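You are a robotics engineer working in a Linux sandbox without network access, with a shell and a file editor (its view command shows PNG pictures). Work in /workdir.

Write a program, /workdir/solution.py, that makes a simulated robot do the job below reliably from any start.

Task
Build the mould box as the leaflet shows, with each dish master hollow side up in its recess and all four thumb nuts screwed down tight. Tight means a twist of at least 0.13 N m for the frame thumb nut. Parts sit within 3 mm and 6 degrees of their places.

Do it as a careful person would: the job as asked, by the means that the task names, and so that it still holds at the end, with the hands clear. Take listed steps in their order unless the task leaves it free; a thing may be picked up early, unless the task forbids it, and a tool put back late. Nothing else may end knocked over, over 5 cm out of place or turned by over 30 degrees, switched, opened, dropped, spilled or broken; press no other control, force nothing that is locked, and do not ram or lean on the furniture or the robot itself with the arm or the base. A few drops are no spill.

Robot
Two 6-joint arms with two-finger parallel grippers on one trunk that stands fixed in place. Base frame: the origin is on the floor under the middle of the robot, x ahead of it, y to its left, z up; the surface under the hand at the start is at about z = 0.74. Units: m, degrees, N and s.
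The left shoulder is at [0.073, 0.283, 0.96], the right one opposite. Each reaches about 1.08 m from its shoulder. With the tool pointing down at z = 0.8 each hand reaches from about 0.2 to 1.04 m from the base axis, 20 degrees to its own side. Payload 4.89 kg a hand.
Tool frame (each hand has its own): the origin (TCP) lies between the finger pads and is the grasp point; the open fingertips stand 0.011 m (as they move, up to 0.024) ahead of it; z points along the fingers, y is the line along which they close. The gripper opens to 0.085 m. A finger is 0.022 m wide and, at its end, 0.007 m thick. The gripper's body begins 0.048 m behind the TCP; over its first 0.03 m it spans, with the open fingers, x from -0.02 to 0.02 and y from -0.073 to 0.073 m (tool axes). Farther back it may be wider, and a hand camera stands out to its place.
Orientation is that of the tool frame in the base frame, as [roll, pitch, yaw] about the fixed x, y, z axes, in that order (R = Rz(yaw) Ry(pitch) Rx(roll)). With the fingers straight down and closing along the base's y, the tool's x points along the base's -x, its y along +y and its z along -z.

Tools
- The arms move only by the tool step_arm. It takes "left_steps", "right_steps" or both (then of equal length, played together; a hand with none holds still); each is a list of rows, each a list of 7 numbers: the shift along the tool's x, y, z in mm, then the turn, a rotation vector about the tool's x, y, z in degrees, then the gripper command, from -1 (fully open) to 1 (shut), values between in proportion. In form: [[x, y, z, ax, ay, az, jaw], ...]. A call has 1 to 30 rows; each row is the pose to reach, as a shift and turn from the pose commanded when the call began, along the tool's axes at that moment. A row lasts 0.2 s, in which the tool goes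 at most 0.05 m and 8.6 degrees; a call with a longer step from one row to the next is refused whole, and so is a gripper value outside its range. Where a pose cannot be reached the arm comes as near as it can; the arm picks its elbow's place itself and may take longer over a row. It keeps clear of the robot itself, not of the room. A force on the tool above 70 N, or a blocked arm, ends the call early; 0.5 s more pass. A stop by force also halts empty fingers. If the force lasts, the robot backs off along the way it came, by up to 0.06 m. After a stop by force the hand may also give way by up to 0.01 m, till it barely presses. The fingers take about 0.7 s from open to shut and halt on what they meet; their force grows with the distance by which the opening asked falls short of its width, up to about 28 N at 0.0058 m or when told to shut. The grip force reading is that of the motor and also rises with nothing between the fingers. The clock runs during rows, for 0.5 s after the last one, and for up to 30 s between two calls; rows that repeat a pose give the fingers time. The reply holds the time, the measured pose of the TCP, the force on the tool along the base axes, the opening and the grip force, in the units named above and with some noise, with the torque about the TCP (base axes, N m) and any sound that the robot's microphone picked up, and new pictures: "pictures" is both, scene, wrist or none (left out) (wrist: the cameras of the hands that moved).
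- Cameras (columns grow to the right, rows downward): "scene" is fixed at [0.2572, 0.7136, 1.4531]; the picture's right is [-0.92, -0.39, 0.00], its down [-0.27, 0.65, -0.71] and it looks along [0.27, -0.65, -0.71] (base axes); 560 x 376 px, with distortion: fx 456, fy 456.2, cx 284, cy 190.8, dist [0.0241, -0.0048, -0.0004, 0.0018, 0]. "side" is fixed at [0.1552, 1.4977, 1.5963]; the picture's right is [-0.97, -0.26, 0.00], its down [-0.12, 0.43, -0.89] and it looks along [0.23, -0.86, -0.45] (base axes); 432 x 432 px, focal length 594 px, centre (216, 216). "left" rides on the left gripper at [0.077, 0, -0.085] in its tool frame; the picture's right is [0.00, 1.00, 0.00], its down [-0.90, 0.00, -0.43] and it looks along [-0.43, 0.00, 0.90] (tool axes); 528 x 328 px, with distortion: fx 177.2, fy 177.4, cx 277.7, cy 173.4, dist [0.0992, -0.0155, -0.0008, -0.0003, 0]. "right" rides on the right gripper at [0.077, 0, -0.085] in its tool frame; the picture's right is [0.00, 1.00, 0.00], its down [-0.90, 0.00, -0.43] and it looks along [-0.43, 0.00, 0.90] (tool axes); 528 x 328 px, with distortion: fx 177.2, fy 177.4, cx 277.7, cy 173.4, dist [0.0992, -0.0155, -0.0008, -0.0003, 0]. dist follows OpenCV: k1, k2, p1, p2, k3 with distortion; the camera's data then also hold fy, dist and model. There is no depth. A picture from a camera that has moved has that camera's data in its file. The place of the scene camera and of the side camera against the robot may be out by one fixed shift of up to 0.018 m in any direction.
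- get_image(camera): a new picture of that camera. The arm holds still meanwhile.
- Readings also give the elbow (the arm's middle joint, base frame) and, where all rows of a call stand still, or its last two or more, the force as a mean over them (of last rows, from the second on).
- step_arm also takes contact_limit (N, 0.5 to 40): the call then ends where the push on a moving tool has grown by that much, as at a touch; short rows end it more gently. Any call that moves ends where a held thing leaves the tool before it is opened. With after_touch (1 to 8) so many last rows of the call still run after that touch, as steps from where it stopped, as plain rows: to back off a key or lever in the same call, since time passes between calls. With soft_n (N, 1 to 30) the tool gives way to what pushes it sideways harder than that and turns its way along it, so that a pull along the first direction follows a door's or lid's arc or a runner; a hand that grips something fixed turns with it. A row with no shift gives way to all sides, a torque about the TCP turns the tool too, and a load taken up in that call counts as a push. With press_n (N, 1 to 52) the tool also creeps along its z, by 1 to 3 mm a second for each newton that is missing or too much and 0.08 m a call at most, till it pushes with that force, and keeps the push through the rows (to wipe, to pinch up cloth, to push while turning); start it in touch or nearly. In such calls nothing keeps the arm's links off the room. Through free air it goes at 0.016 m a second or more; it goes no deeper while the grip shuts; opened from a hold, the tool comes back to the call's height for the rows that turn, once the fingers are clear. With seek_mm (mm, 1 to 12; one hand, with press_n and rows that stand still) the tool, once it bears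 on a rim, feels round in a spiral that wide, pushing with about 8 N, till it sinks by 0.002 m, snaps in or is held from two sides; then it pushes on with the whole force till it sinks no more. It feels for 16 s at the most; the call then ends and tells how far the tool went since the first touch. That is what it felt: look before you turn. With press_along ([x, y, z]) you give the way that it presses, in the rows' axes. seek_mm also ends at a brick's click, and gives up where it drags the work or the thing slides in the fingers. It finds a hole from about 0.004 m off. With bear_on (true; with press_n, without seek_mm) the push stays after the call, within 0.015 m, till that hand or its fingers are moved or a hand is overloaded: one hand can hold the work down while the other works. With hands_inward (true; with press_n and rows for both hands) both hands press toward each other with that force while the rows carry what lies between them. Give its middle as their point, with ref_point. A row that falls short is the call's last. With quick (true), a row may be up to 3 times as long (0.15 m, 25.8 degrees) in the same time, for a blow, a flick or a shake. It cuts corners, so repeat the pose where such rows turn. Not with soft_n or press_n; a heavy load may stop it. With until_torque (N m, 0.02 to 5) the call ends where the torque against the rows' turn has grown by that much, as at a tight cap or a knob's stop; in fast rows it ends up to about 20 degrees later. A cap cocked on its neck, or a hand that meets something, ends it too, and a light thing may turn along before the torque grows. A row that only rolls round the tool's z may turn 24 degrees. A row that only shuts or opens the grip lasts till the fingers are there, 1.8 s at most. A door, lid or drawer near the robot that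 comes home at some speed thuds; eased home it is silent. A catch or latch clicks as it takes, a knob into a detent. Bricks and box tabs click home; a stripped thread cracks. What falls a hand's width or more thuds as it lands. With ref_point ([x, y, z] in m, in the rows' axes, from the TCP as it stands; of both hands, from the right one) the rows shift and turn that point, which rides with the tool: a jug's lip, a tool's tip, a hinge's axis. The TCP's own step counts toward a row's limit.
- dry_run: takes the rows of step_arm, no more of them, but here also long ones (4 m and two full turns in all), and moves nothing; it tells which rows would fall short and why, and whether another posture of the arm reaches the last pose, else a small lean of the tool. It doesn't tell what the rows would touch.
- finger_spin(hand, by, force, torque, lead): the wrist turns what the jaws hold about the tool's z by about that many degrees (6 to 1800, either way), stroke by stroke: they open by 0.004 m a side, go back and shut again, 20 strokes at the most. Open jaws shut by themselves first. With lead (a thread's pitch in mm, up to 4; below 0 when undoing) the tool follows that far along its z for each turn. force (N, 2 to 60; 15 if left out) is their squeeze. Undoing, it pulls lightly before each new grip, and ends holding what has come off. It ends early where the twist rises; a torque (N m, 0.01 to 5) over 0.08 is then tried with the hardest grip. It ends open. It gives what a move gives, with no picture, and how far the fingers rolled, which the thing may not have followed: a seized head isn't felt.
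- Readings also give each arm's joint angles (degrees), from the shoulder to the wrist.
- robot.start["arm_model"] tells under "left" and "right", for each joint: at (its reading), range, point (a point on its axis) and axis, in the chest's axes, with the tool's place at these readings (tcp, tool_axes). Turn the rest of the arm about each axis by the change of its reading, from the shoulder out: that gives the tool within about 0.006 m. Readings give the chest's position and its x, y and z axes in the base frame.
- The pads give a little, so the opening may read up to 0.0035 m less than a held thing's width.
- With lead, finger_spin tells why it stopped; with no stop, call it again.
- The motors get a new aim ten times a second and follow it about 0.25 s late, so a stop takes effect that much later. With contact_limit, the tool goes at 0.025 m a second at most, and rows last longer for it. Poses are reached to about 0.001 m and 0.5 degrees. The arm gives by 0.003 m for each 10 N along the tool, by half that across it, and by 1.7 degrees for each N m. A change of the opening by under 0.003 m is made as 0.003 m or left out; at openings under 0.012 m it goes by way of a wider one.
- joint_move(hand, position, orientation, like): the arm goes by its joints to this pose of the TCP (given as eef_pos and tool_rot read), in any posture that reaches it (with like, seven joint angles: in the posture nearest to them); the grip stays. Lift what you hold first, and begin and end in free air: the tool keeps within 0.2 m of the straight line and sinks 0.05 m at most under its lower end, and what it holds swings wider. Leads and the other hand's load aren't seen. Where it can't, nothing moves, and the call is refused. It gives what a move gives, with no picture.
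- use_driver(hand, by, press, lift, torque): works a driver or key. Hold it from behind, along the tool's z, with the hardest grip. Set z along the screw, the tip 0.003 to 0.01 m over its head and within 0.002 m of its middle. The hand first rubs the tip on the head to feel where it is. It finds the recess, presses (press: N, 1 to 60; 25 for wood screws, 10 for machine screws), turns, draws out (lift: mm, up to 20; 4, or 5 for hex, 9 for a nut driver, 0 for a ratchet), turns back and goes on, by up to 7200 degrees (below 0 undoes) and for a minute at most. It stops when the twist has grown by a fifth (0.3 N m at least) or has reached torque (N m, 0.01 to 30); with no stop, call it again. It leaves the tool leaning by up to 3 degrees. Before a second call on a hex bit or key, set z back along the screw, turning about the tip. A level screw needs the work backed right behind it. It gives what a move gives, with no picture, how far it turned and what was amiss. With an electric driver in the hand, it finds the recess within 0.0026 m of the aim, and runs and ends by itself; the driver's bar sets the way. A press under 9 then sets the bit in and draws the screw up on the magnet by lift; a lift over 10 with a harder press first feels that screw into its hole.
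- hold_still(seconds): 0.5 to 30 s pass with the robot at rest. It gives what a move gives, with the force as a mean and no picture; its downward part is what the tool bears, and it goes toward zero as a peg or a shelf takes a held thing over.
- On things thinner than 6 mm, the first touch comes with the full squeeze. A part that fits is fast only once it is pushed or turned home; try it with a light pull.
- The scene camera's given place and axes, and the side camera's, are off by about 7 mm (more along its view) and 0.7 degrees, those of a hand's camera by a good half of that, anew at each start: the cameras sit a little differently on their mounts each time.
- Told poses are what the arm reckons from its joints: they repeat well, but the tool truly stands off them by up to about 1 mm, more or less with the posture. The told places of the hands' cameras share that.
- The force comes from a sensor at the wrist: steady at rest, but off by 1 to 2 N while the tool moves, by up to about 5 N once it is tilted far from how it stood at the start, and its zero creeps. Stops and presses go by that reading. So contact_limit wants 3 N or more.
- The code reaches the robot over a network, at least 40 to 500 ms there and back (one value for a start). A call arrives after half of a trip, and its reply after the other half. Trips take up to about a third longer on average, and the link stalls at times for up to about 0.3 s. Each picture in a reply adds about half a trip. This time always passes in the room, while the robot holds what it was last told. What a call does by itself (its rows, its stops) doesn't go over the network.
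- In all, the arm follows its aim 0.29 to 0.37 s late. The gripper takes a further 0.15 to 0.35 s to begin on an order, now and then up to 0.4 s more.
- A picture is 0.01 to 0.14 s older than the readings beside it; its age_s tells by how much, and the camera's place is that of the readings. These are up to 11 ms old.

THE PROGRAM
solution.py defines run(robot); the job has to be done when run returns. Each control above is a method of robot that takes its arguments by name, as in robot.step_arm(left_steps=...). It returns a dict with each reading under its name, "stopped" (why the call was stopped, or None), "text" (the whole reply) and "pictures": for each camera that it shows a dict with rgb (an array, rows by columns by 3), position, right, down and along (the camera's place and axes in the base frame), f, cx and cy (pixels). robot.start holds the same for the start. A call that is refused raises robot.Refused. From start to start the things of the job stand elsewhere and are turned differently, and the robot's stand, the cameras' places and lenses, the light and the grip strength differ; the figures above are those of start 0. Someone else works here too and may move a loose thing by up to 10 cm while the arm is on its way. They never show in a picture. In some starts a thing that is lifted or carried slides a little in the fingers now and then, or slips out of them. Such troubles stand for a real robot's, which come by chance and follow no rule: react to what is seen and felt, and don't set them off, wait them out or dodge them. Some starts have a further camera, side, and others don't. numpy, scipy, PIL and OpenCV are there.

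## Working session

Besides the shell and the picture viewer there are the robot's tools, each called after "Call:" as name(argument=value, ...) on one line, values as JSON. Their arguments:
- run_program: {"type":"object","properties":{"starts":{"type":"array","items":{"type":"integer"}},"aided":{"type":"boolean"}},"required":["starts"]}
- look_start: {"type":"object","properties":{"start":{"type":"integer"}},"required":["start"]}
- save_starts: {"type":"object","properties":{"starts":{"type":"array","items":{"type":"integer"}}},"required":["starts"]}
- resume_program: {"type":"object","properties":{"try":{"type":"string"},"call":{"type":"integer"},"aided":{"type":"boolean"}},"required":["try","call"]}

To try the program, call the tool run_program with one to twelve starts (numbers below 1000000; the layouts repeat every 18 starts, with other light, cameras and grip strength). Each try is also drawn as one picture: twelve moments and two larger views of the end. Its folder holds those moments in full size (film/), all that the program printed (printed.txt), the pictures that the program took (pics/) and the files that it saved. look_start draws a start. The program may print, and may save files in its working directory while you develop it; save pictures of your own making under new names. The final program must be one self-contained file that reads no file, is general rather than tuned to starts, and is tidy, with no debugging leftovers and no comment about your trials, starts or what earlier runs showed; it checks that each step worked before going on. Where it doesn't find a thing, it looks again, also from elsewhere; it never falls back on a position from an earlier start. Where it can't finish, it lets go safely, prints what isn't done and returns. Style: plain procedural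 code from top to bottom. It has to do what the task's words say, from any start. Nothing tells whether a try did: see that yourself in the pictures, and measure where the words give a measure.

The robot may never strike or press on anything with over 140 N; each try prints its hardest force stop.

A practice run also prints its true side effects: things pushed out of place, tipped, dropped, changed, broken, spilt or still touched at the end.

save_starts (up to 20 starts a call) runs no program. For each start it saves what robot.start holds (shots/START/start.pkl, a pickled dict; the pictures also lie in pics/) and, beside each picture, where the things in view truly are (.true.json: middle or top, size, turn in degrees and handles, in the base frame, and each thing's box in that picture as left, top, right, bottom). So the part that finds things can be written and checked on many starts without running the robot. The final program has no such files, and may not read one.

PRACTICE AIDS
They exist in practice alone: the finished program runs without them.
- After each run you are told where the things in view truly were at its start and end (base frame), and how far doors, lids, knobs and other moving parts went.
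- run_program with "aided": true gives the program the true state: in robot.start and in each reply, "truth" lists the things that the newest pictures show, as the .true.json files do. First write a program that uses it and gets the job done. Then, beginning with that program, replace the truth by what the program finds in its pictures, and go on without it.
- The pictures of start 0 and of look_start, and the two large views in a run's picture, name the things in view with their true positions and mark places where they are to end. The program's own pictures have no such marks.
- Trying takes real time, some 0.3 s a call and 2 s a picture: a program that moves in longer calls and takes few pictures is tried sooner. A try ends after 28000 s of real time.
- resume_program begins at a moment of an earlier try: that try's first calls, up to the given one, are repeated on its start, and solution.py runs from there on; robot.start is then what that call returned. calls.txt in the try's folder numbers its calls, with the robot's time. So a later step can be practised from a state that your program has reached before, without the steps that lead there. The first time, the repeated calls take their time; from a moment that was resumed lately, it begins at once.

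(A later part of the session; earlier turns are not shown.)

```bash
cd /workdir; grep -v "base \[\|refit\|STEP" runs/015_start0/notes.txt | cut -c1-130 | awk '{ $1=""; print }' | head -150
```

```text
 #64 gripped 26 [-0.1 -0.9 0. ] seeming [-0.6 0.7 -0.2] 0.81
 #65 plan round dish left cost 4 open 62 width 46.6 heading -1 lean 1 -> heading -1 [714.5 43.8 777.1]
 #67 hold 27 [-0.1 -0. 0. ] best [-0.1 0. 0. ] gain 0.00 0.83
 #69 hold 28 [-0. -0. 0.] best [ 0.2 -0.2 0.4] gain 0.01 0.84
 #74 insert -0.22 [-1. 0.3 3.9] [-1.5 0.8 3.5] w 46.6
 #82 placed [ 0.2 -0. 0. -0.8 -0.8 0.1] 0.85 [-0.5 0.5 -0.6] w 85.1
 #95 gripped 33 [-0.3 -0. 0. ] seeming [-0.9 1.2 -0.8] 0.80
 #96 plan hexagonal dish right cost 6 open 60 width 44.0 heading 51 lean 0 -> heading -1 [713.7 -36.3 777. ]
 #98 hold 34 [0.2 0. 0. ] best [ 0.1 0.1 -0.2] gain 0.02 0.92
 #100 hold 35 [0.2 0. 0. ] best [-0.1 0.4 -0.3] gain 0.02 0.90
 #105 insert 1.49 [-0.8 -0.5 0.5] [-0.4 0. -0.1] w 44.0
 #113 placed [ 0.4 -0.1 1.2 -1.9 -0.7 0.8] 0.86 [0.2 0.1 0.3] w 84.7
 #126 gripped 40 [-0.1 -0.6 0. ] seeming [-0.8 0.9 -0.9] 0.75
 #127 plan square dish left cost 3 open 56 width 40.0 heading 6 lean 0 -> heading -1 [634.9 44.7 777. ]
 #129 hold 41 [-0.2 -0.2 0. ] best [-0.6 0.4 -0.9] gain 0.01 0.72
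 #131 hold 42 [-0. -0.3 0. ] best [-0.6 0.6 -0.7] gain 0.02 0.76
 #136 insert 1.46 [ 0.2 -0.3 -0.5] [-0.2 0.4 -0.9] w 40.0
 #144 placed [ 0.2 -0. 0.7 -1.2 -1. -0.4] 0.82 [-0.3 0.2 -0.4] w 84.7
 #156 gripped 47 [ 0.8 -0.4 0. ] seeming [-1.6 1.6 -1.7] 0.69
 #157 plan triangular dish left cost 18 open 58 width 42.2 heading 39 lean 12 -> heading -1 [631.9 -41.7 776.9]
 #159 hold 48 [ 0.2 -0.1 -0. ] best [-0.3 0.1 -1.7] gain 0.07 0.80
 #161 hold 49 [ 0.3 -0.2 0. ] best [-0.3 0.5 -1. ] gain 0.03 0.79
 #166 insert 4.56 [-3.6 -1.1 4.4] [-3.9 -0.6 4.1] w 42.2
 #170 insert 0.96 [-2.8 -1. 4.9] [-3.1 -0.5 4.6] w 42.2
 #178 placed [ 0.1 -0. -0.6 -0.7 -2.2 0.1] 0.86 [ 0. 0.7 -0.4] w 84.7
 #191 gripped 54 [-0.2 -0.1 -0. ] seeming [-0.1 -0.6 0.4] 0.76
 #192 plan orange divider right cost 21 open 22 width 5.9 heading 89 lean 1 -> heading 89 [674.1 4.4 787. ]
 #194 hold 55 [-0. -0. -0.] SLID [-0.4 2.6 2.3] gain 0.18 0.93
 #194 TROUBLE the orange divider has slid in the fingers
 #200 gripped 56 [-1.9 -0.1 -0. ] seeming [ 1.5 -1.2 2.4] 0.77
 #203 hold 57 [ 0. -0. -0.] best [-0.7 0.7 -1.1] gain 0.06 0.90
 #205 hold 58 [ 0. -0. -0.] best [-0.6 0.8 -0.5] gain 0.05 0.90
 #210 insert -1.02 [-1. -0.2 4.4] [-1.1 -0.6 4.4] w 5.9
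 #218 placed [ 0.5 -0.3 1.6 -0.2 0.3 0. ] 0.91 [-0.4 -0.5 0. ] w 85.1
 #230 gripped 63 [-0.7 -0.2 -0. ] seeming [0.1 0.2 0.5] 0.87
 #231 plan teal divider right cost 12 open 22 width 5.9 heading 89 lean 0 -> heading -1 [674.6 4.4 787. ]
 #233 hold 64 [-0. 0. 0.] best [-0.3 4.3 0.6] gain 0.02 0.92
 #235 hold 65 [-0. 0. 0.] best [-0.3 4.2 0.6] gain 0.02 0.92
 #240 insert 0.97 [-1.4 -0.8 4.4] [-1.6 -1.2 4.5] w 5.9
 #248 placed [ 0. -0.5 1.5 -0.1 -0. 0.1] 0.93 [-0.6 0. -0.6] w 84.7
 #260 gripped 70 [-0.3 -0.1 0. ] seeming [-0.1 0. -0.2] 0.86
 #261 plan post right cost 2 open 42 width 25.9 heading 23 lean 0 -> heading -1 [590.9 90.6 793. ]
 #263 hold 71 [0. 0. 0.] best [-0.3 0.3 -0.3] gain 0.01 0.91
 #265 hold 72 [ 0. -0. 0.] best [-0.1 0.2 -0.1] gain 0.00 0.91
 #271 insert 1.24 [-0.6 -0.7 4.8] [-0.6 -0.1 4.7] w 25.9
 #279 placed [ 0.2 -0.4 1.2 -0.1 -0. 0.2] 0.86 [0.2 0.1 0.5] w 85.1
 #291 gripped 77 [-0.9 -0. -0. ] seeming [ 0. -0.2 -0.5] 0.84
 #292 plan post right cost 0 open 42 width 25.9 heading -1 lean 0 -> heading -1 [589. -79.2 792.9]
 #293 stop: stopped in row 7 (right hand): the held thing left the tool; the commanded pose is now the measured one
 #293 heard thud
 #293 TROUBLE the post has slipped out of the fingers
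 #293 TROUBLE the post has slipped out of the fingers
 #311 gripped 83 [-0.4 0. -0. ] seeming [ 0.1 -0.3 -0.5] 0.82
 #312 plan post right cost 0 open 42 width 25.9 heading -0 lean 0 -> heading -1 [589. -79.2 792.9]
 #314 hold 84 [ 0.1 -0. 0. ] SLID [ 0.2 11.5 3.1] gain 0.44 0.91
 #316 hold 85 [0.1 0. 0. ] best [-0.2 0.3 -0. ] gain 0.00 0.91
 #321 insert 65.95 [-0.2 -0.4 -1. ] [-0.7 -0.5 -0.6] w 25.9
 #325 insert 1.65 [ 0.3 -3.3 4.1] [-0.2 -3.4 4.5] w 25.9
 #333 placed [ 0.3 -0.5 1.3 -0.2 0.1 -0.3] 0.87 [-0.6 -0.1 0. ] w 85.1
 #345 gripped 90 [0. 0. 0.] seeming [-0.1 -0.1 -0.5] 0.88
 #346 plan post right cost 8 open 42 width 25.9 heading -28 lean 0 -> heading -1 [758.9 -81.5 793. ]
 #348 hold 91 [-0. -0. 0.] best [-0.3 0.4 -0.1] gain 0.01 0.89
 #350 hold 92 [ 0. -0. 0.] best [-0.3 0.4 -0. ] gain 0.00 0.90
 #356 insert 0.71 [-0.3 -0.9 3.9] [-0.2 -1.5 4.7] w 25.9
 #364 placed [ 0.4 0. 1.3 -0.2 -0.2 -0.3] 0.86 [0.4 0.2 0.5] w 85.1
 #377 gripped 97 [-0.5 -1. -0. ] seeming [ 0.1 -0.1 -0.1] 0.75
 #378 plan post left cost 24 open 42 width 25.9 heading 42 lean 0 -> heading -1 [761.2 88.5 793.1]
 #380 hold 98 [-0.3 -0.1 0. ] best [-0.7 0.5 -0.4] gain 0.05 0.85
 #382 hold 99 [-0.3 -0.1 0. ] best [-1. 1. -0.3] gain 0.05 0.84
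 #388 insert 0.88 [-1.4 0.3 4.5] [-1.3 0.5 3.9] w 25.9
 #396 placed [ 0.3 0.4 0.4 -0.6 0. 0.7] 0.80 [-0.2 0.3 -0.7] w 85.1
 #409 gripped 104 [-0.2 -0.2 -0. ] seeming [ 0.1 -0.2 1.6] 0.61
 #410 plan wall right cost 10 open 22 width 5.9 heading 89 lean 0 -> heading -1 [673.8 -80.7 794.9]
 #412 hold 105 [ 0.3 0. -0. ] SLID [ 0.1 7.4 -10. ] gain 0.31 0.84
 #412 TROUBLE the wall has slid in the fingers
 #418 gripped 106 [ 1.1 -0.1 -0. ] seeming [-0.1 -1.5 2.7] 0.83
 #421 hold 107 [ 0.1 0. -0. ] SLID [ 0.2 4.1 -12.4] gain 0.39 0.84
 #421 TROUBLE the wall has slid in the fingers
 #427 gripped 108 [-0.9 -0.1 -0. ] seeming [-0. -1.5 2.7] 0.84
 #430 hold 109 [ 0.1 0.1 -0. ] best [3.6 7.2 6.7] gain 0.06 0.85
 #432 hold 110 [ 0. 0.1 -0. ] best [3.5 7.2 6.5] gain 0.06 0.85
 #437 insert -1.45 [-0.4 -1.3 6.4] [-0.9 -0.9 6.7] w 5.9
 #445 placed [ 0.2 -0.5 2.4 -0.3 0.6 -0.2] 0.89 [ 0.2 0.3 -0.1] w 85.1
 #457 gripped 115 [-0.2 0.1 -0. ] seeming [ 0. -0.3 1.1] 0.68
 #458 plan wall right cost 19 open 22 width 5.9 heading 89 lean 0 -> heading 89 [590. 5.7 794.9]
 #460 hold 116 [-0.2 -0.2 -0. ] best [-1. 0.9 0.1] gain 0.21 0.85
 #462 hold 117 [-0.1 -0. -0. ] SLID [-0. 2.3 3.5] gain 0.22 0.84
 #462 TROUBLE the wall has slid in the fingers
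 #468 gripped 118 [-1.8 -0. -0. ] seeming [ 0.1 -1.4 2.8] 0.84
 #471 hold 119 [-0.5 -0. -0. ] SLID [4.4 6.5 7.6] gain 0.27 0.87
 #471 TROUBLE the wall has slid in the fingers
 #477 gripped 120 [-1.6 -0.1 -0. ] seeming [ 0. -1.5 2.7] 0.84
 #480 hold 121 [-0.1 -0. -0. ] best [ 0.6 -0.5 -0.3] gain 0.28 0.86
 #482 hold 122 [-0.4 -0. -0. ] SLID [3.8 5.7 6.3] gain 0.33 0.88
 #482 TROUBLE the wall has slid in the fingers
 #488 gripped 123 [-0.4 -0.1 -0. ] seeming [-0. -1.3 2.6] 0.84
 #491 hold 124 [ 0. -0.1 -0. ] best [ 0. -0.3 0.3] gain 0.03 0.86
 #493 hold 125 [ 0. -0.1 -0. ] best [3.7 6.5 7.9] gain 0.03 0.86
 #498 insert -1.72 [-2.1 -1.4 9. ] [-2.2 -1.4 9.2] w 5.9
 #506 placed [ 0.1 0.2 0.5 0.6 0.5 -0.2] 0.86 [-0.7 0.2 0. ] w 85.1
 #518 gripped 130 [-0.5 -0. 0. ] seeming [-0. 0.3 0.2] 0.87
 #519 plan wall right cost 20 open 22 width 5.9 heading 89 lean 0 -> heading -1 [676.2 89.7 795.1]
 #521 hold 131 [-0. 0. 0.] SLID [0.7 2.9 3.9] gain 0.38 0.89
 #521 TROUBLE the wall has slid in the fingers
 #527 gripped 132 [-0.4 0. -0. ] seeming [ 0.3 -0.7 0.2] 0.85
 #530 hold 133 [ 0.2 0. -0. ] SLID [0.5 0.3 2.4] gain 0.34 0.91
 #530 TROUBLE the wall has slid in the fingers
 #536 gripped 134 [ 0.4 -0.2 -0. ] seeming [ 0.3 -0.7 -0.1] 0.87
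 #539 hold 135 [ 0.4 0.1 -0. ] best [0.5 2.1 2.7] gain 0.09 0.87
 #541 hold 136 [ 0.4 0.2 -0. ] best [-0.1 1. -0. ] gain 0.03 0.91
 #546 insert -0.80 [-1. -0.8 8.1] [-1.5 -0.8 7.9] w 5.9
 #554 placed [-0.2 0.9 0.9 0. -0.8 0.1] 0.92 [-0.4 -0.3 0.1] w 84.7
 #566 gripped 141 [-0.6 -0.1 0. ] seeming [0. 0.8 0.5] 0.85
 #567 plan wall right cost 37 open 22 width 5.9 heading 89 lean 1 -> heading 89 [760.4 3.6 795.1]
 #569 hold 142 [-0. 0. 0.] SLID [0.9 0.6 2.4] gain 0.26 0.80
 #569 TROUBLE the wall has slid in the fingers
 #575 gripped 143 [-0.5 -0. -0. ] seeming [ 0.3 -1. 0.1] 0.87
 #578 hold 144 [ 0. -0. -0.] best [ 2.3 -3.5 -5.8] gain 0.04 0.86
 #580 hold 145 [ 0.6 -0. -0. ] best [ 0.4 -0. 0.5] gain 0.05 0.86
 #585 insert -0.96 [-0.5 0.2 5.3] [-1.7 -0.5 4.8] w 5.9
 #593 placed [-0.7 -0.1 1.2 0.1 0. -0.3] 0.85 [-0.6 -0.3 0.4] w 84.7
 #606 gripped 150 [-0.5 -0.7 0. ] seeming [-0.1 1.1 -0.1] 0.51
 #607 plan frame left cost 7 open 40 width 24.1 heading -0 lean 0 -> heading -1 [675.1 4.6 824. ]
 #609 hold 151 [-0.3 -0.5 0. ] best [-0.2 -0.5 -0.1] gain 0.08 0.79
 #611 hold 152 [-0.4 -0.4 0. ] best [-0.4 -0.4 0.4] gain 0.08 0.79
 #616 insert 1.43 [-0.6 0. 6. ] [-0.5 0.9 4.3] w 24.1
 #624 placed [ 0.3 0.7 0.8 -0.5 0.2 0.1] 0.77 [-0.1 1. -0.8] w 84.7
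 #636 gripped 157 [-0.9 -0.3 -0. ] seeming [-0.9 1.1 -1.7] 0.70
 #637 plan nut left cost 10 open 38 width 21.8 heading -6 lean 0 -> heading -1 [590.7 90.3 834. ]
 #639 hold 158 [-0. -0.2 -0. ] best [ 0.8 -1. -0.2] gain 0.03 0.85
 #641 hold 159 [ 0. -0.2 -0. ] best [ 1.7 -2.1 2.4] gain 0.04 0.82
 #643 touch 6.83 [-0.3 0.8 -0.2] w 21.8
 #644 turned 6.53 [-4.8 -1.1 2.6] w 21.8
 #646 pull 3.30 6.53 [-3.5 -1.6 -3.9] w 21.8
 #667 gripped 163 [-0.1 -0.3 0. ] seeming [-0.1 0.1 -2. ] 0.64
 #668 plan nut left cost 15 open 38 width 21.8 heading -80 lean 0 -> heading -1 [589. -79.7 833.9]
 #670 hold 164 [-0. -0.3 0. ] best [ 0.1 -0.2 -0.2] gain 0.09 0.88
 #672 hold 165 [ 0. -0.3 0. ] best [-0. 0. 0.1] gain 0.08 0.86
 #674 touch 6.86 [-0.1 0.4 0. ] w 21.8
 #675 turned 6.96 [-6.4 -4.4 1.7] w 21.8
 #677 pull 3.80 6.96 [-4.8 -5. -4.5] w 21.8
 #693 gripped 168 [-0.4 -0.3 -0. ] seeming [-0.6 0.7 -1.7] 0.73
 #694 plan nut left cost 15 open 38 width 21.8 heading -6 lean 0 -> heading -1 [760.7 88.5 834.1]
 #696 hold 169 [ 0.1 -0.3 0. ] best [ 0.3 -0.1 1.5] gain 0.03 0.84
 #698 hold 170 [ 0.1 -0.3 0. ] best [ 0.4 -0.3 1.5] gain 0.05 0.86
 #700 touch 6.50 [ 0. 1.5 -0.2] w 21.8
 #701 turned 6.70 [-0.5 0.8 2.4] w 21.8
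 #703 pull 3.60 6.70 [-1.2 3.5 -4.3] w 21.8
 #724 gripped 174 [-0.6 -0.3 0. ] seeming [-0.6 0.8 -0.9] 0.75
 #725 plan nut left cost 64 open 38 width 21.8 heading -95 lean 0 -> heading -1 [758.9 -81.5 834. ]
```

```bash
cd /workdir && grep -n -i -B7 -A5 "slip\|TROUBLE\|stop" runs/015_start17/notes.txt | cut -c1-230 | sed -n 14,50p; echo; grep -v "base \[" runs/015_start8/notes.txt | grep -A22 -m1 "relay post" | cut -c1-150
```

```text
63-  443 #233     base [ 0.4  0.2  0.1 -0.  -0.  -0. ] 0.80
64-  446 #235   hold 65 [-0. -0. -0.] best [0.3 0.2 0.9] gain 0.13 0.96
65-  446 #235     base [ 0.6  0.4  0.1 -0.  -0.   0.1] 0.79
--
73-  498 #264   hold 71 [ 0.1  0.1 -0. ] best [0.2 0.4 0.1] gain 0.03 0.86
74-  498 #264     base [ 0.2  0.2  0.2 -0.   0.   0.1] 0.83
75-  501 #266   hold 72 [-0.   0.1 -0. ] best [ 0.2  0.9 -0.7] gain 0.02 0.86
76-  501 #266     base [-0.1  0.   0.1  0.   0.   0.1] 0.80
77-  512 #271   insert 0.50 [-0.7  0.3  5.2] [0.2 0.4 5.7] w 6.0
78-  527 #279     base [ 0.2 -0.   0.1 -0.   0.   0. ] 0.79
79-  527 #279   placed [ 0.2 -0.2  3.4 -0.4 -0.2  0.2] 0.91 [ 0.7 -0.2  0.5] w 85.3
80:  527 #279 TROUBLE the teal divider does not sit as it should
81:  527 #279 TROUBLE the teal divider does not sit as it should
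82-  527 #279 STEP teal divider
83-  536 #285   refit teal divider view 76 [519.  104.7 787.4] tilt 2 moved [ 0.1  0.1 -0.1] 0.91
84-  546 #291   gripped 77 [-0.4  0.5  0. ] seeming [ 0.   0.  -1.2] 0.86
85-  548 #292 plan teal divider left cost 25 open 22 width 6.0 heading 86 lean 3 -> heading 86 [518.8 104.4 784.1]
86-  551 #294   hold 78 [ 0.  -0.1  0. ] best [0.3 1.  0.5] gain 0.02 0.86
--
149-  870 #474     base [ 0.2  0.8  0.1  0.   0.  -0. ] 0.82
150-  878 #479   insert 45.97 [-0.3 -0.1  0.9] [0.7 0.1 1.4] w 6.0
151-  884 #483   insert 32.57 [ 0.5 -0.2  1.8] [1.5 0.  2.3] w 6.0
152-  891 #487   insert 15.57 [-0.1 -0.6  3.4] [ 0.9 -0.4  3.9] w 6.0
153-  896 #491   insert 14.57 [-0.8  0.2  5.3] [0.2 0.4 5.8] w 6.0
154-  910 #499     base [ 0.1  0.4  0.2  0.   0.  -0.1] 0.79
155-  910 #499   placed [ 2.1 -0.8 -0.1 -2.7  0.2  0.6] 0.55 [0.5 0.5 0.6] w 84.8
156:  910 #499 TROUBLE the wall does not sit as it should
157:  910 #499 TROUBLE the wall does not sit as it should
158-  910 #499 STEP wall
159-  923 #505   refit wall view 118 [ 447.5 -215.   774.1] tilt 0 moved [0.4 1.1 0. ] 0.91
160-  931 #511   gripped 119 [-0.   0.4 -0. ] seeming [0.4 0.6 1.9] 0.85
161-  933 #512 plan wall left cost 14 open 22 width 6.0 heading 91 lean 0 -> heading -4 [525.8 188.8 791.8]
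162-  938 #514   hold 120 [-0.1  0.  -0. ] SLID [ 0.4 -0.8  1.9] gain 0.24 0.84
163:  938 #514 TROUBLE the wall has slid in the fingers
164-  952 #520   gripped 121 [-0.5  0.3 -0. ] seeming [ 0.1 -1.   2.5] 0.84
165-  960 #523   hold 122 [ 0.   0.1 -0. ] best [ 0.  -0.3  0.4] gain 0.00 0.84
166-  960 #523     base [ 0.2 -0.4  0.1  0.   0.  -0.1] 0.78

  622 #349 relay post left cost 106 open 42 width 26.0 heading -2 lean 55 -> heading 0 [532.6 163.  776. ]
  627 #351   hold 90 [-1.1  0.   0. ] SLID [-3.6  1.   7.1] gain 0.43 0.93
  639 #356 STEP post
  650 #362   refit post view 92 [532.4 163.  775.7] tilt 0 moved [-0.3  0.  -0.3] 0.94
  658 #368   gripped 93 [-0.   0.3  0. ] seeming [ 0.3 -0.6 -0.9] 0.74
  660 #369 relay post left cost 3 open 42 width 26.0 heading 1 lean 0 -> heading 0 [505.1  64.8 776. ]
  663 #371   hold 94 [-0.1  0.   0. ] best [ 0.2 -0.3 -0. ] gain 0.01 0.81
  675 #376 STEP post
  685 #382   refit post view 96 [505.4  64.6 775.7] tilt 0 moved [-0.1 -0.2 -0.3] 0.92
  693 #388   gripped 97 [ 0.3  0.3 -0. ] seeming [ 0.2 -0.6 -1.1] 0.75
  695 #389 relay post left cost 3 open 42 width 26.0 heading 0 lean 0 -> heading 0 [497.6 -34.9 776. ]
  698 #391   hold 98 [-0. -0. -0.] best [ 0.1 -0.1 -0.3] gain 0.00 0.79
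  711 #396 STEP post
  720 #402   refit post view 100 [497.8 -35.  775.7] tilt 0 moved [ 0.  -0.  -0.3] 0.90
  729 #408   gripped 101 [-0.5  0.4 -0. ] seeming [ 0.2 -0.2 -0.5] 0.75
  731 #409 relay post left cost 3 open 42 width 26.0 heading 0 lean 0 -> heading 0 [ 490.  -134.6  776. ]
  735 #411   hold 102 [-0.1  0.  -0. ] best [ 0.3 -0.1 -0.9] gain 0.02 0.77
  747 #416 STEP post
  756 #422   refit post view 104 [ 490.1 -135.2  775.6] tilt 0 moved [-0.4 -0.1 -0.4] 0.89
  765 #428   gripped 105 [0.2 0.3 0. ] seeming [ 0.  -0.2 -0.8] 0.73
  767 #429 relay post left cost 3 open 42 width 26.0 heading -1 lean 0 -> heading 0 [497.6 -34.9 776. ]
  770 #431   hold 106 [-0.2  0.   0. ] best [ 0.4 -0.5 -0.5] gain 0.01 0.78
  783 #436 STEP post
```

```bash
cd /workdir && wc -l src/*.py dev/* && ls
```

```text
   29 src/00_head.py
  151 src/10_geometry.py
  114 src/20_shapes.py
  106 src/30_motion.py
  142 src/40_vision.py
   81 src/50_find.py
  119 src/55_colour.py
  105 src/60_things.py
   86 src/65_survey.py
  130 src/70_plan.py
  158 src/80_handle.py
  158 src/85_build.py
  111 src/90_job.py
   14 dev/bias.py
    3 dev/build.sh
   22 dev/collect.py
   42 dev/geo.py
    6 dev/head.py
   26 dev/inv.py
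   50 dev/log.py
   93 dev/meas.py
   24 dev/mkstate.py
    3 dev/nospin.py
   33 dev/off.py
   13 dev/run1.py
   48 dev/xlib.py
 1867 total
__pycache__
dev
pics
runs
shots
solution.py
src
start0
tmp
```

```bash
cd /workdir && cat src/00_head.py src/10_geometry.py src/20_shapes.py
```

```text
"""Builds the mould box as its leaflet shows: dishes, dividers, corner posts, walls, top frame, thumb nuts."""
import heapq
from functools import cache
from types import SimpleNamespace

import cv2
import numpy as np
from scipy import ndimage
from scipy.spatial import ConvexHull, cKDTree
from scipy.spatial.transform import Rotation

HANDS = ("left", "right")
UP = np.array([0.0, 0.0, 1.0])
TOOL_DOWN = np.diag([-1.0, 1.0, -1.0])
OPEN = 85.0
TABLE = 740.0
MAT = TABLE + 9
BASE_TOP = MAT + 22
ABOVE_ALL = BASE_TOP + 88
NEAREST = 340.0
LEVEL = (8, 8, 0.3, 0.05, 0.05, 2)

world = SimpleNamespace()


class Trouble(Exception):
    """A step has not worked."""


# ---------------------------------------------------------------- poses (4 x 4 matrices, millimetres, degrees)

def unit(v):
    v = np.asarray(v, float)
    return v / np.maximum(np.linalg.norm(v, axis=-1, keepdims=True), 1e-12)


def make_pose(place=(0, 0, 0), axes=None):
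    pose = np.eye(4)
    pose[:3, 3] = place
    if axes is not None:
        pose[:3, :3] = axes
    return pose


def spin(vector):
    return Rotation.from_rotvec(vector, degrees=True).as_matrix()


def spin_of(axes):
    return Rotation.from_matrix(axes[:3, :3]).as_rotvec(degrees=True)


def flat(x=0, y=0, z=0, yaw=0):
    return make_pose((x, y, z), spin((0, 0, yaw)))


def inverse(pose):
    return make_pose(-pose[:3, :3].T @ pose[:3, 3], pose[:3, :3].T)


def carry(pose, points):
    return np.asarray(points, float) @ pose[:3, :3].T + pose[:3, 3]


def nudged(pose, change):
    """Shifts a pose and turns it about its own origin, both along the room's axes."""
    return make_pose(pose[:3, 3] + change[:3], spin(change[3:]) @ pose[:3, :3])


def shifted(pose, shift):
    return make_pose(pose[:3, 3] + shift, pose[:3, :3])


def raised(pose, height):
    return shifted(pose, (0, 0, height))


def difference(pose, other):
    """The change that takes other to pose."""
    return np.r_[pose[:3, 3] - other[:3, 3], spin_of(pose[:3, :3] @ other[:3, :3].T)]


def yaw_of(pose):
    return np.degrees(np.arctan2(pose[1, 0] - pose[0, 1], pose[0, 0] + pose[1, 1]))


def tilt_of(pose):
    return np.degrees(np.arccos(np.clip(pose[2, 2], -1, 1)))


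def wrap(angle, period=360):
    return (angle + period / 2) % period - period / 2


# ---------------------------------------------------------------- shapes
# An edge row holds a point, the edge's direction, the normals of its two faces, and 1 where it is only an outline.

def polygon(sides, inradius, x=0, y=0):
    angle = 2 * np.pi * (np.arange(sides) + 0.5) / sides
    return np.c_[np.cos(angle), np.sin(angle)] * inradius / np.cos(np.pi / sides) + (x, y)


def oblong(half_x, half_y, x=0, y=0):
    return np.array([[1, 1], [-1, 1], [-1, -1], [1, -1]]) * (half_x, half_y) + (x, y)


def at_height(outline, z):
    return np.c_[outline, np.full(len(outline), float(z))]


def edge(start, end, normal, other_normal, pitch, outline_only=0):
    count = max(1, int(round(np.linalg.norm(end - start) / pitch)))
    points = start + (end - start) * ((np.arange(count) + 0.5) / count)[:, None]
    return np.c_[points, np.tile(np.r_[unit(end - start), normal, other_normal, outline_only], (count, 1))]


def side_normals(outline):
    along = unit(np.roll(outline, -1, 0) - outline)
    return np.c_[along[:, 1], -along[:, 0], np.zeros(len(outline))]


def ring(outline, z, normals, other_normals, pitch):
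    corners = at_height(outline, z)
    normals, other_normals = np.broadcast_to(normals, corners.shape), np.broadcast_to(other_normals, corners.shape)
    return np.vstack([edge(a, b, n, m, pitch) for a, b, n, m in zip(corners, np.roll(corners, -1, 0), normals, other_normals)])


def prism_edges(outline, low, high, pitch):
    out, smooth = side_normals(outline), int(len(outline) >= 24)
    uprights = [edge(a, b, n, m, pitch, smooth)
                for a, b, n, m in zip(at_height(outline, low), at_height(outline, high), out, np.roll(out, 1, 0))]
    return np.vstack([ring(outline, high, UP, out, pitch), ring(outline, low, -UP, out, pitch)] + uprights)


def pit_edges(outline, top, depth, pitch):
    inward = -side_normals(outline)
    return np.vstack([ring(outline, top, UP, UP, pitch), ring(outline, top - depth, inward, inward, pitch)])


def moved_edges(pose, edges):
    turned = [edges[:, k:k + 3] @ pose[:3, :3].T for k in (3, 6, 9)]
    return np.column_stack([carry(pose, edges[:, :3])] + turned + [edges[:, 12]])


def solid(corners):
    """A convex body, as its bounding planes."""
    planes = ConvexHull(corners).equations
    return planes[np.unique(planes.round(4), axis=0, return_index=True)[1]]


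def prism_corners(outline, low, high):
    return np.vstack([at_height(outline, low), at_height(outline, high)])


def prism_solid(outline, low, high):
    return solid(prism_corners(outline, low, high))


def moved_solids(pose, solids, grow=0.0):
    back = inverse(pose)
    return [planes @ back - (0, 0, 0, grow) for planes in solids]


def hidden(points, eye, solids):
    """Which of the points lie behind one of the solids, as seen from the eye."""
    covered, sight = np.zeros(len(points), bool), eye - points
    for planes in solids:
        gap, rate = points @ planes[:, :3].T + planes[:, 3], sight @ planes[:, :3].T
        meet = -gap / np.where(abs(rate) < 1e-9, 1e-9, rate)
        enter = np.where(rate < -1e-9, meet, 0).max(1).clip(0)
        leave = np.where(rate >= -1e-9, meet, 1).min(1).clip(None, 1)
        covered |= enter < leave
    return covered


def clearance(points, solids):
    """How far the nearest of the points stays outside the solids; below zero it is inside."""
    if not len(points) or not solids:
        return 99.0
    return min((points @ planes[:, :3].T + planes[:, 3]).max(1).min() for planes in solids)


# ---------------------------------------------------------------- the parts of the kit

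def make_shape(edges, solids, corners, sides, colour=None, hollow=False):
    return SimpleNamespace(edges=edges, solids=solids, corners=corners, sides=sides, colour=colour, hollow=hollow)


def dish_shape(sides, inradius, colour):
    outline = polygon(sides, inradius)
    edges = np.vstack([prism_edges(polygon(sides, inradius - 0.15), -12, 12, 1.5), ring(polygon(sides, inradius - 5), 12, UP, UP, 1.5)])
    return make_shape(edges, [prism_solid(outline, -12, 12)], prism_corners(outline[::1 + sides // 24], -12, 12), sides, colour, True)


def post_shape():
    side = np.array([[12.85, -3.4], [8.1, -3.4], [8.1, 3.4], [12.85, 3.4], [12.85, 12.85]])
    outline = np.vstack([side @ spin((0, 0, turn))[:2, :2].T for turn in (0, 90, 180, 270)])
    bore = polygon(16, 3.3)
    edges = np.vstack([prism_edges(outline, -26.8, 26.8, 1.5), ring(bore, 27, UP, UP, 1.5), ring(bore, -27, -UP, -UP, 1.5)])
    bars = [oblong(8, 8)] + [oblong(4.7, 4.7, 8.15 * x, 8.15 * y) for x, y in CORNERS]
    return make_shape(edges, [prism_solid(bar, -26.8, 26.8) for bar in bars], prism_corners(oblong(13, 13), -27, 27), 4, "blue")


def panel_shape(profile, pieces, colour=None):
    """An upright plate 6 mm thick, along its own x."""
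    stand = make_pose(axes=spin((90, 0, 0)))
    edges = moved_edges(stand, prism_edges(np.array(profile, float), -3, 3, 2.0))
    solids = moved_solids(stand, [prism_solid(piece, -3, 3) for piece in pieces])
    return make_shape(edges, solids, carry(stand, prism_corners(np.array(profile, float), -3, 3)), 2, colour)


def divider_shape(tab, notch_on_top, colour):
    feet = [[(x - 10, -17), (x - 10, -23), (x + 10, -23), (x + 10, -17)] for x in (-tab, tab)]
    lower_notch = [] if notch_on_top else [(-3.7, -17), (-3.7, 3), (3.7, 3), (3.7, -17)]
    upper_notch = [(3.7, 23), (3.7, 3), (-3.7, 3), (-3.7, 23)] if notch_on_top else []
    profile = [(-80, -17)] + feet[0] + lower_notch + feet[1] + [(80, -17), (80, 23)] + upper_notch + [(-80, 23)]
    pieces = [oblong(38.2, 20, x, 3) for x in (-41.8, 41.8)] + [oblong(80, 10, 0, -7 if notch_on_top else 13)]
    return panel_shape(profile, pieces + [oblong(10, 4, x, -19) for x in (-tab, tab)], colour)


def frame_shape():
    holes = [ring(polygon(16, 3.8, STUD * x, STUD * y), 4, UP, UP, 1.5) for x, y in CORNERS]
    edges = np.vstack([prism_edges(oblong(100, 100), -4, 4, 2.0), pit_edges(oblong(76, 76), 4, 8, 2.0)] + holes)
    rails = [oblong(100, 12, 0, 88), oblong(100, 12, 0, -88), oblong(12, 100, 88, 0), oblong(12, 100, -88, 0)]
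    return make_shape(edges, [prism_solid(rail, -4, 4) for rail in rails], prism_corners(oblong(100, 100), -4, 4), 4)


def nut_shape():
    """Its edges are rounded, so only its outline and its bore show sharply."""
    outline, bore = polygon(32, 10.6), polygon(16, 3.25)
    rounded = prism_edges(outline, -4.7, 6, 1.5)
    rounded[:, 12] = 1
    corners = np.vstack([prism_corners(1.02 * outline[::2], -5, 5), prism_corners(0.9 * outline[1::4], -6, 6)])
    return make_shape(np.vstack([rounded, ring(bore, 6.2, UP, UP, 1.5)]), [prism_solid(outline, -4.7, 6)], corners, 32, "brass")


def board_shape(half_x, half_y, thickness):
    """The origin is in the middle of its top."""
    outline = oblong(half_x, half_y)
    return make_shape(prism_edges(outline, -thickness, 0, 4.0), [prism_solid(outline, -thickness, 0)], prism_corners(outline, -thickness, 0), 2)


def base_shape():
    """The origin is in the middle of the plate's top."""
    recesses = [polygon(48, 24.3, -40, 40), polygon(6, 23.3, 40, 40), polygon(4, 21.3, -40, -40), polygon(3, 15.3, 46.5, -42)]
    slots = [oblong(11, 4, x, 0) for x in (-50, 50)] + [oblong(4, 11, 0, y) for y in (-35, 35)]
    pockets = [oblong(14, 14, STUD * x, STUD * y) for x, y in CORNERS]
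    edges = np.vstack([prism_edges(oblong(108, 108), -14, 0, 2.0)] + [pit_edges(pit, 0, depth, 2.0) for pits, depth in ((recesses, 5), (slots, 6), (pockets, 4)) for pit in pits])
    rods = [prism_edges(polygon(24, 2.9, STUD * x, STUD * y), 0, STUD_TOP, 2.0) for x, y in CORNERS]
    studs = [prism_solid(polygon(6, 2.6, STUD * x, STUD * y), 0, STUD_TOP) for x, y in CORNERS]
    return make_shape(np.vstack([edges] + [rod[rod[:, 12] > 0] for rod in rods]), [prism_solid(oblong(108, 108), -22, -6.5)] + studs, prism_corners(oblong(108, 108), -22, 0), 1)


CORNERS = ((1, 1), (-1, 1), (-1, -1), (1, -1))
STUD, STUD_TOP = 85.0, 64.0
SHAPES = {
    "mat": board_shape(170, 400, 9),
    "rack": board_shape(147, 93.5, 13),
    "block": board_shape(12, 12, 12),
    "base": base_shape(),
    "round dish": dish_shape(48, 23, "red"),
    "hexagonal dish": dish_shape(6, 22, "yellow"),
    "square dish": dish_shape(4, 20, "green"),
    "triangular dish": dish_shape(3, 14, "purple"),
    "orange divider": divider_shape(50, True, "orange"),
    "teal divider": divider_shape(35, False, "teal"),
    "post": post_shape(),
    "wall": panel_shape(oblong(76.5, 25), [oblong(76.5, 25)]),
    "frame": frame_shape(),
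    "nut": nut_shape(),
}


def fingertip(opening):
    """How far the fingertips stand ahead of the grasp point; they swing forward as they close."""
    return np.sqrt(57.5 ** 2 - (opening / 2 - 5.5) ** 2) - 33.2


def gripper_pieces(opening):
    """The corners of the gripper's convex pieces in its tool frame; the last three are its body, wrist and camera."""
    inner, tip = opening / 2, fingertip(opening)
    pad = [(11, inner + y, tip - z) for y in (0, 7.5) for z in (0, 38)]
    back = [(9.5, inner + y, tip - z) for y in (7, 13.5) for z in (5.5, 40)]
    links = [(14.5, inner + y, tip - z) for y, z in ((1, 37), (13, 37), (31, 44), (34, 52))]
    links += [(20, 70, -66), (20, 70, -88), (20, 7, -88)]
    pieces = [np.array([(x * a, y * side, z) for x, y, z in piece for a in (1, -1)])
              for piece in (pad, back, links) for side in (1, -1)]
    blocks = ((oblong(18, 22), -90, -48), (polygon(8, 38), -200, -70), (polygon(8, 55), -330, -170), (oblong(32, 28, 68), -120, -72))
    return pieces + [prism_corners(*block) for block in blocks]


@cache
def gripper_solids(opening):
    return [solid(corners) for corners in gripper_pieces(opening)]
```

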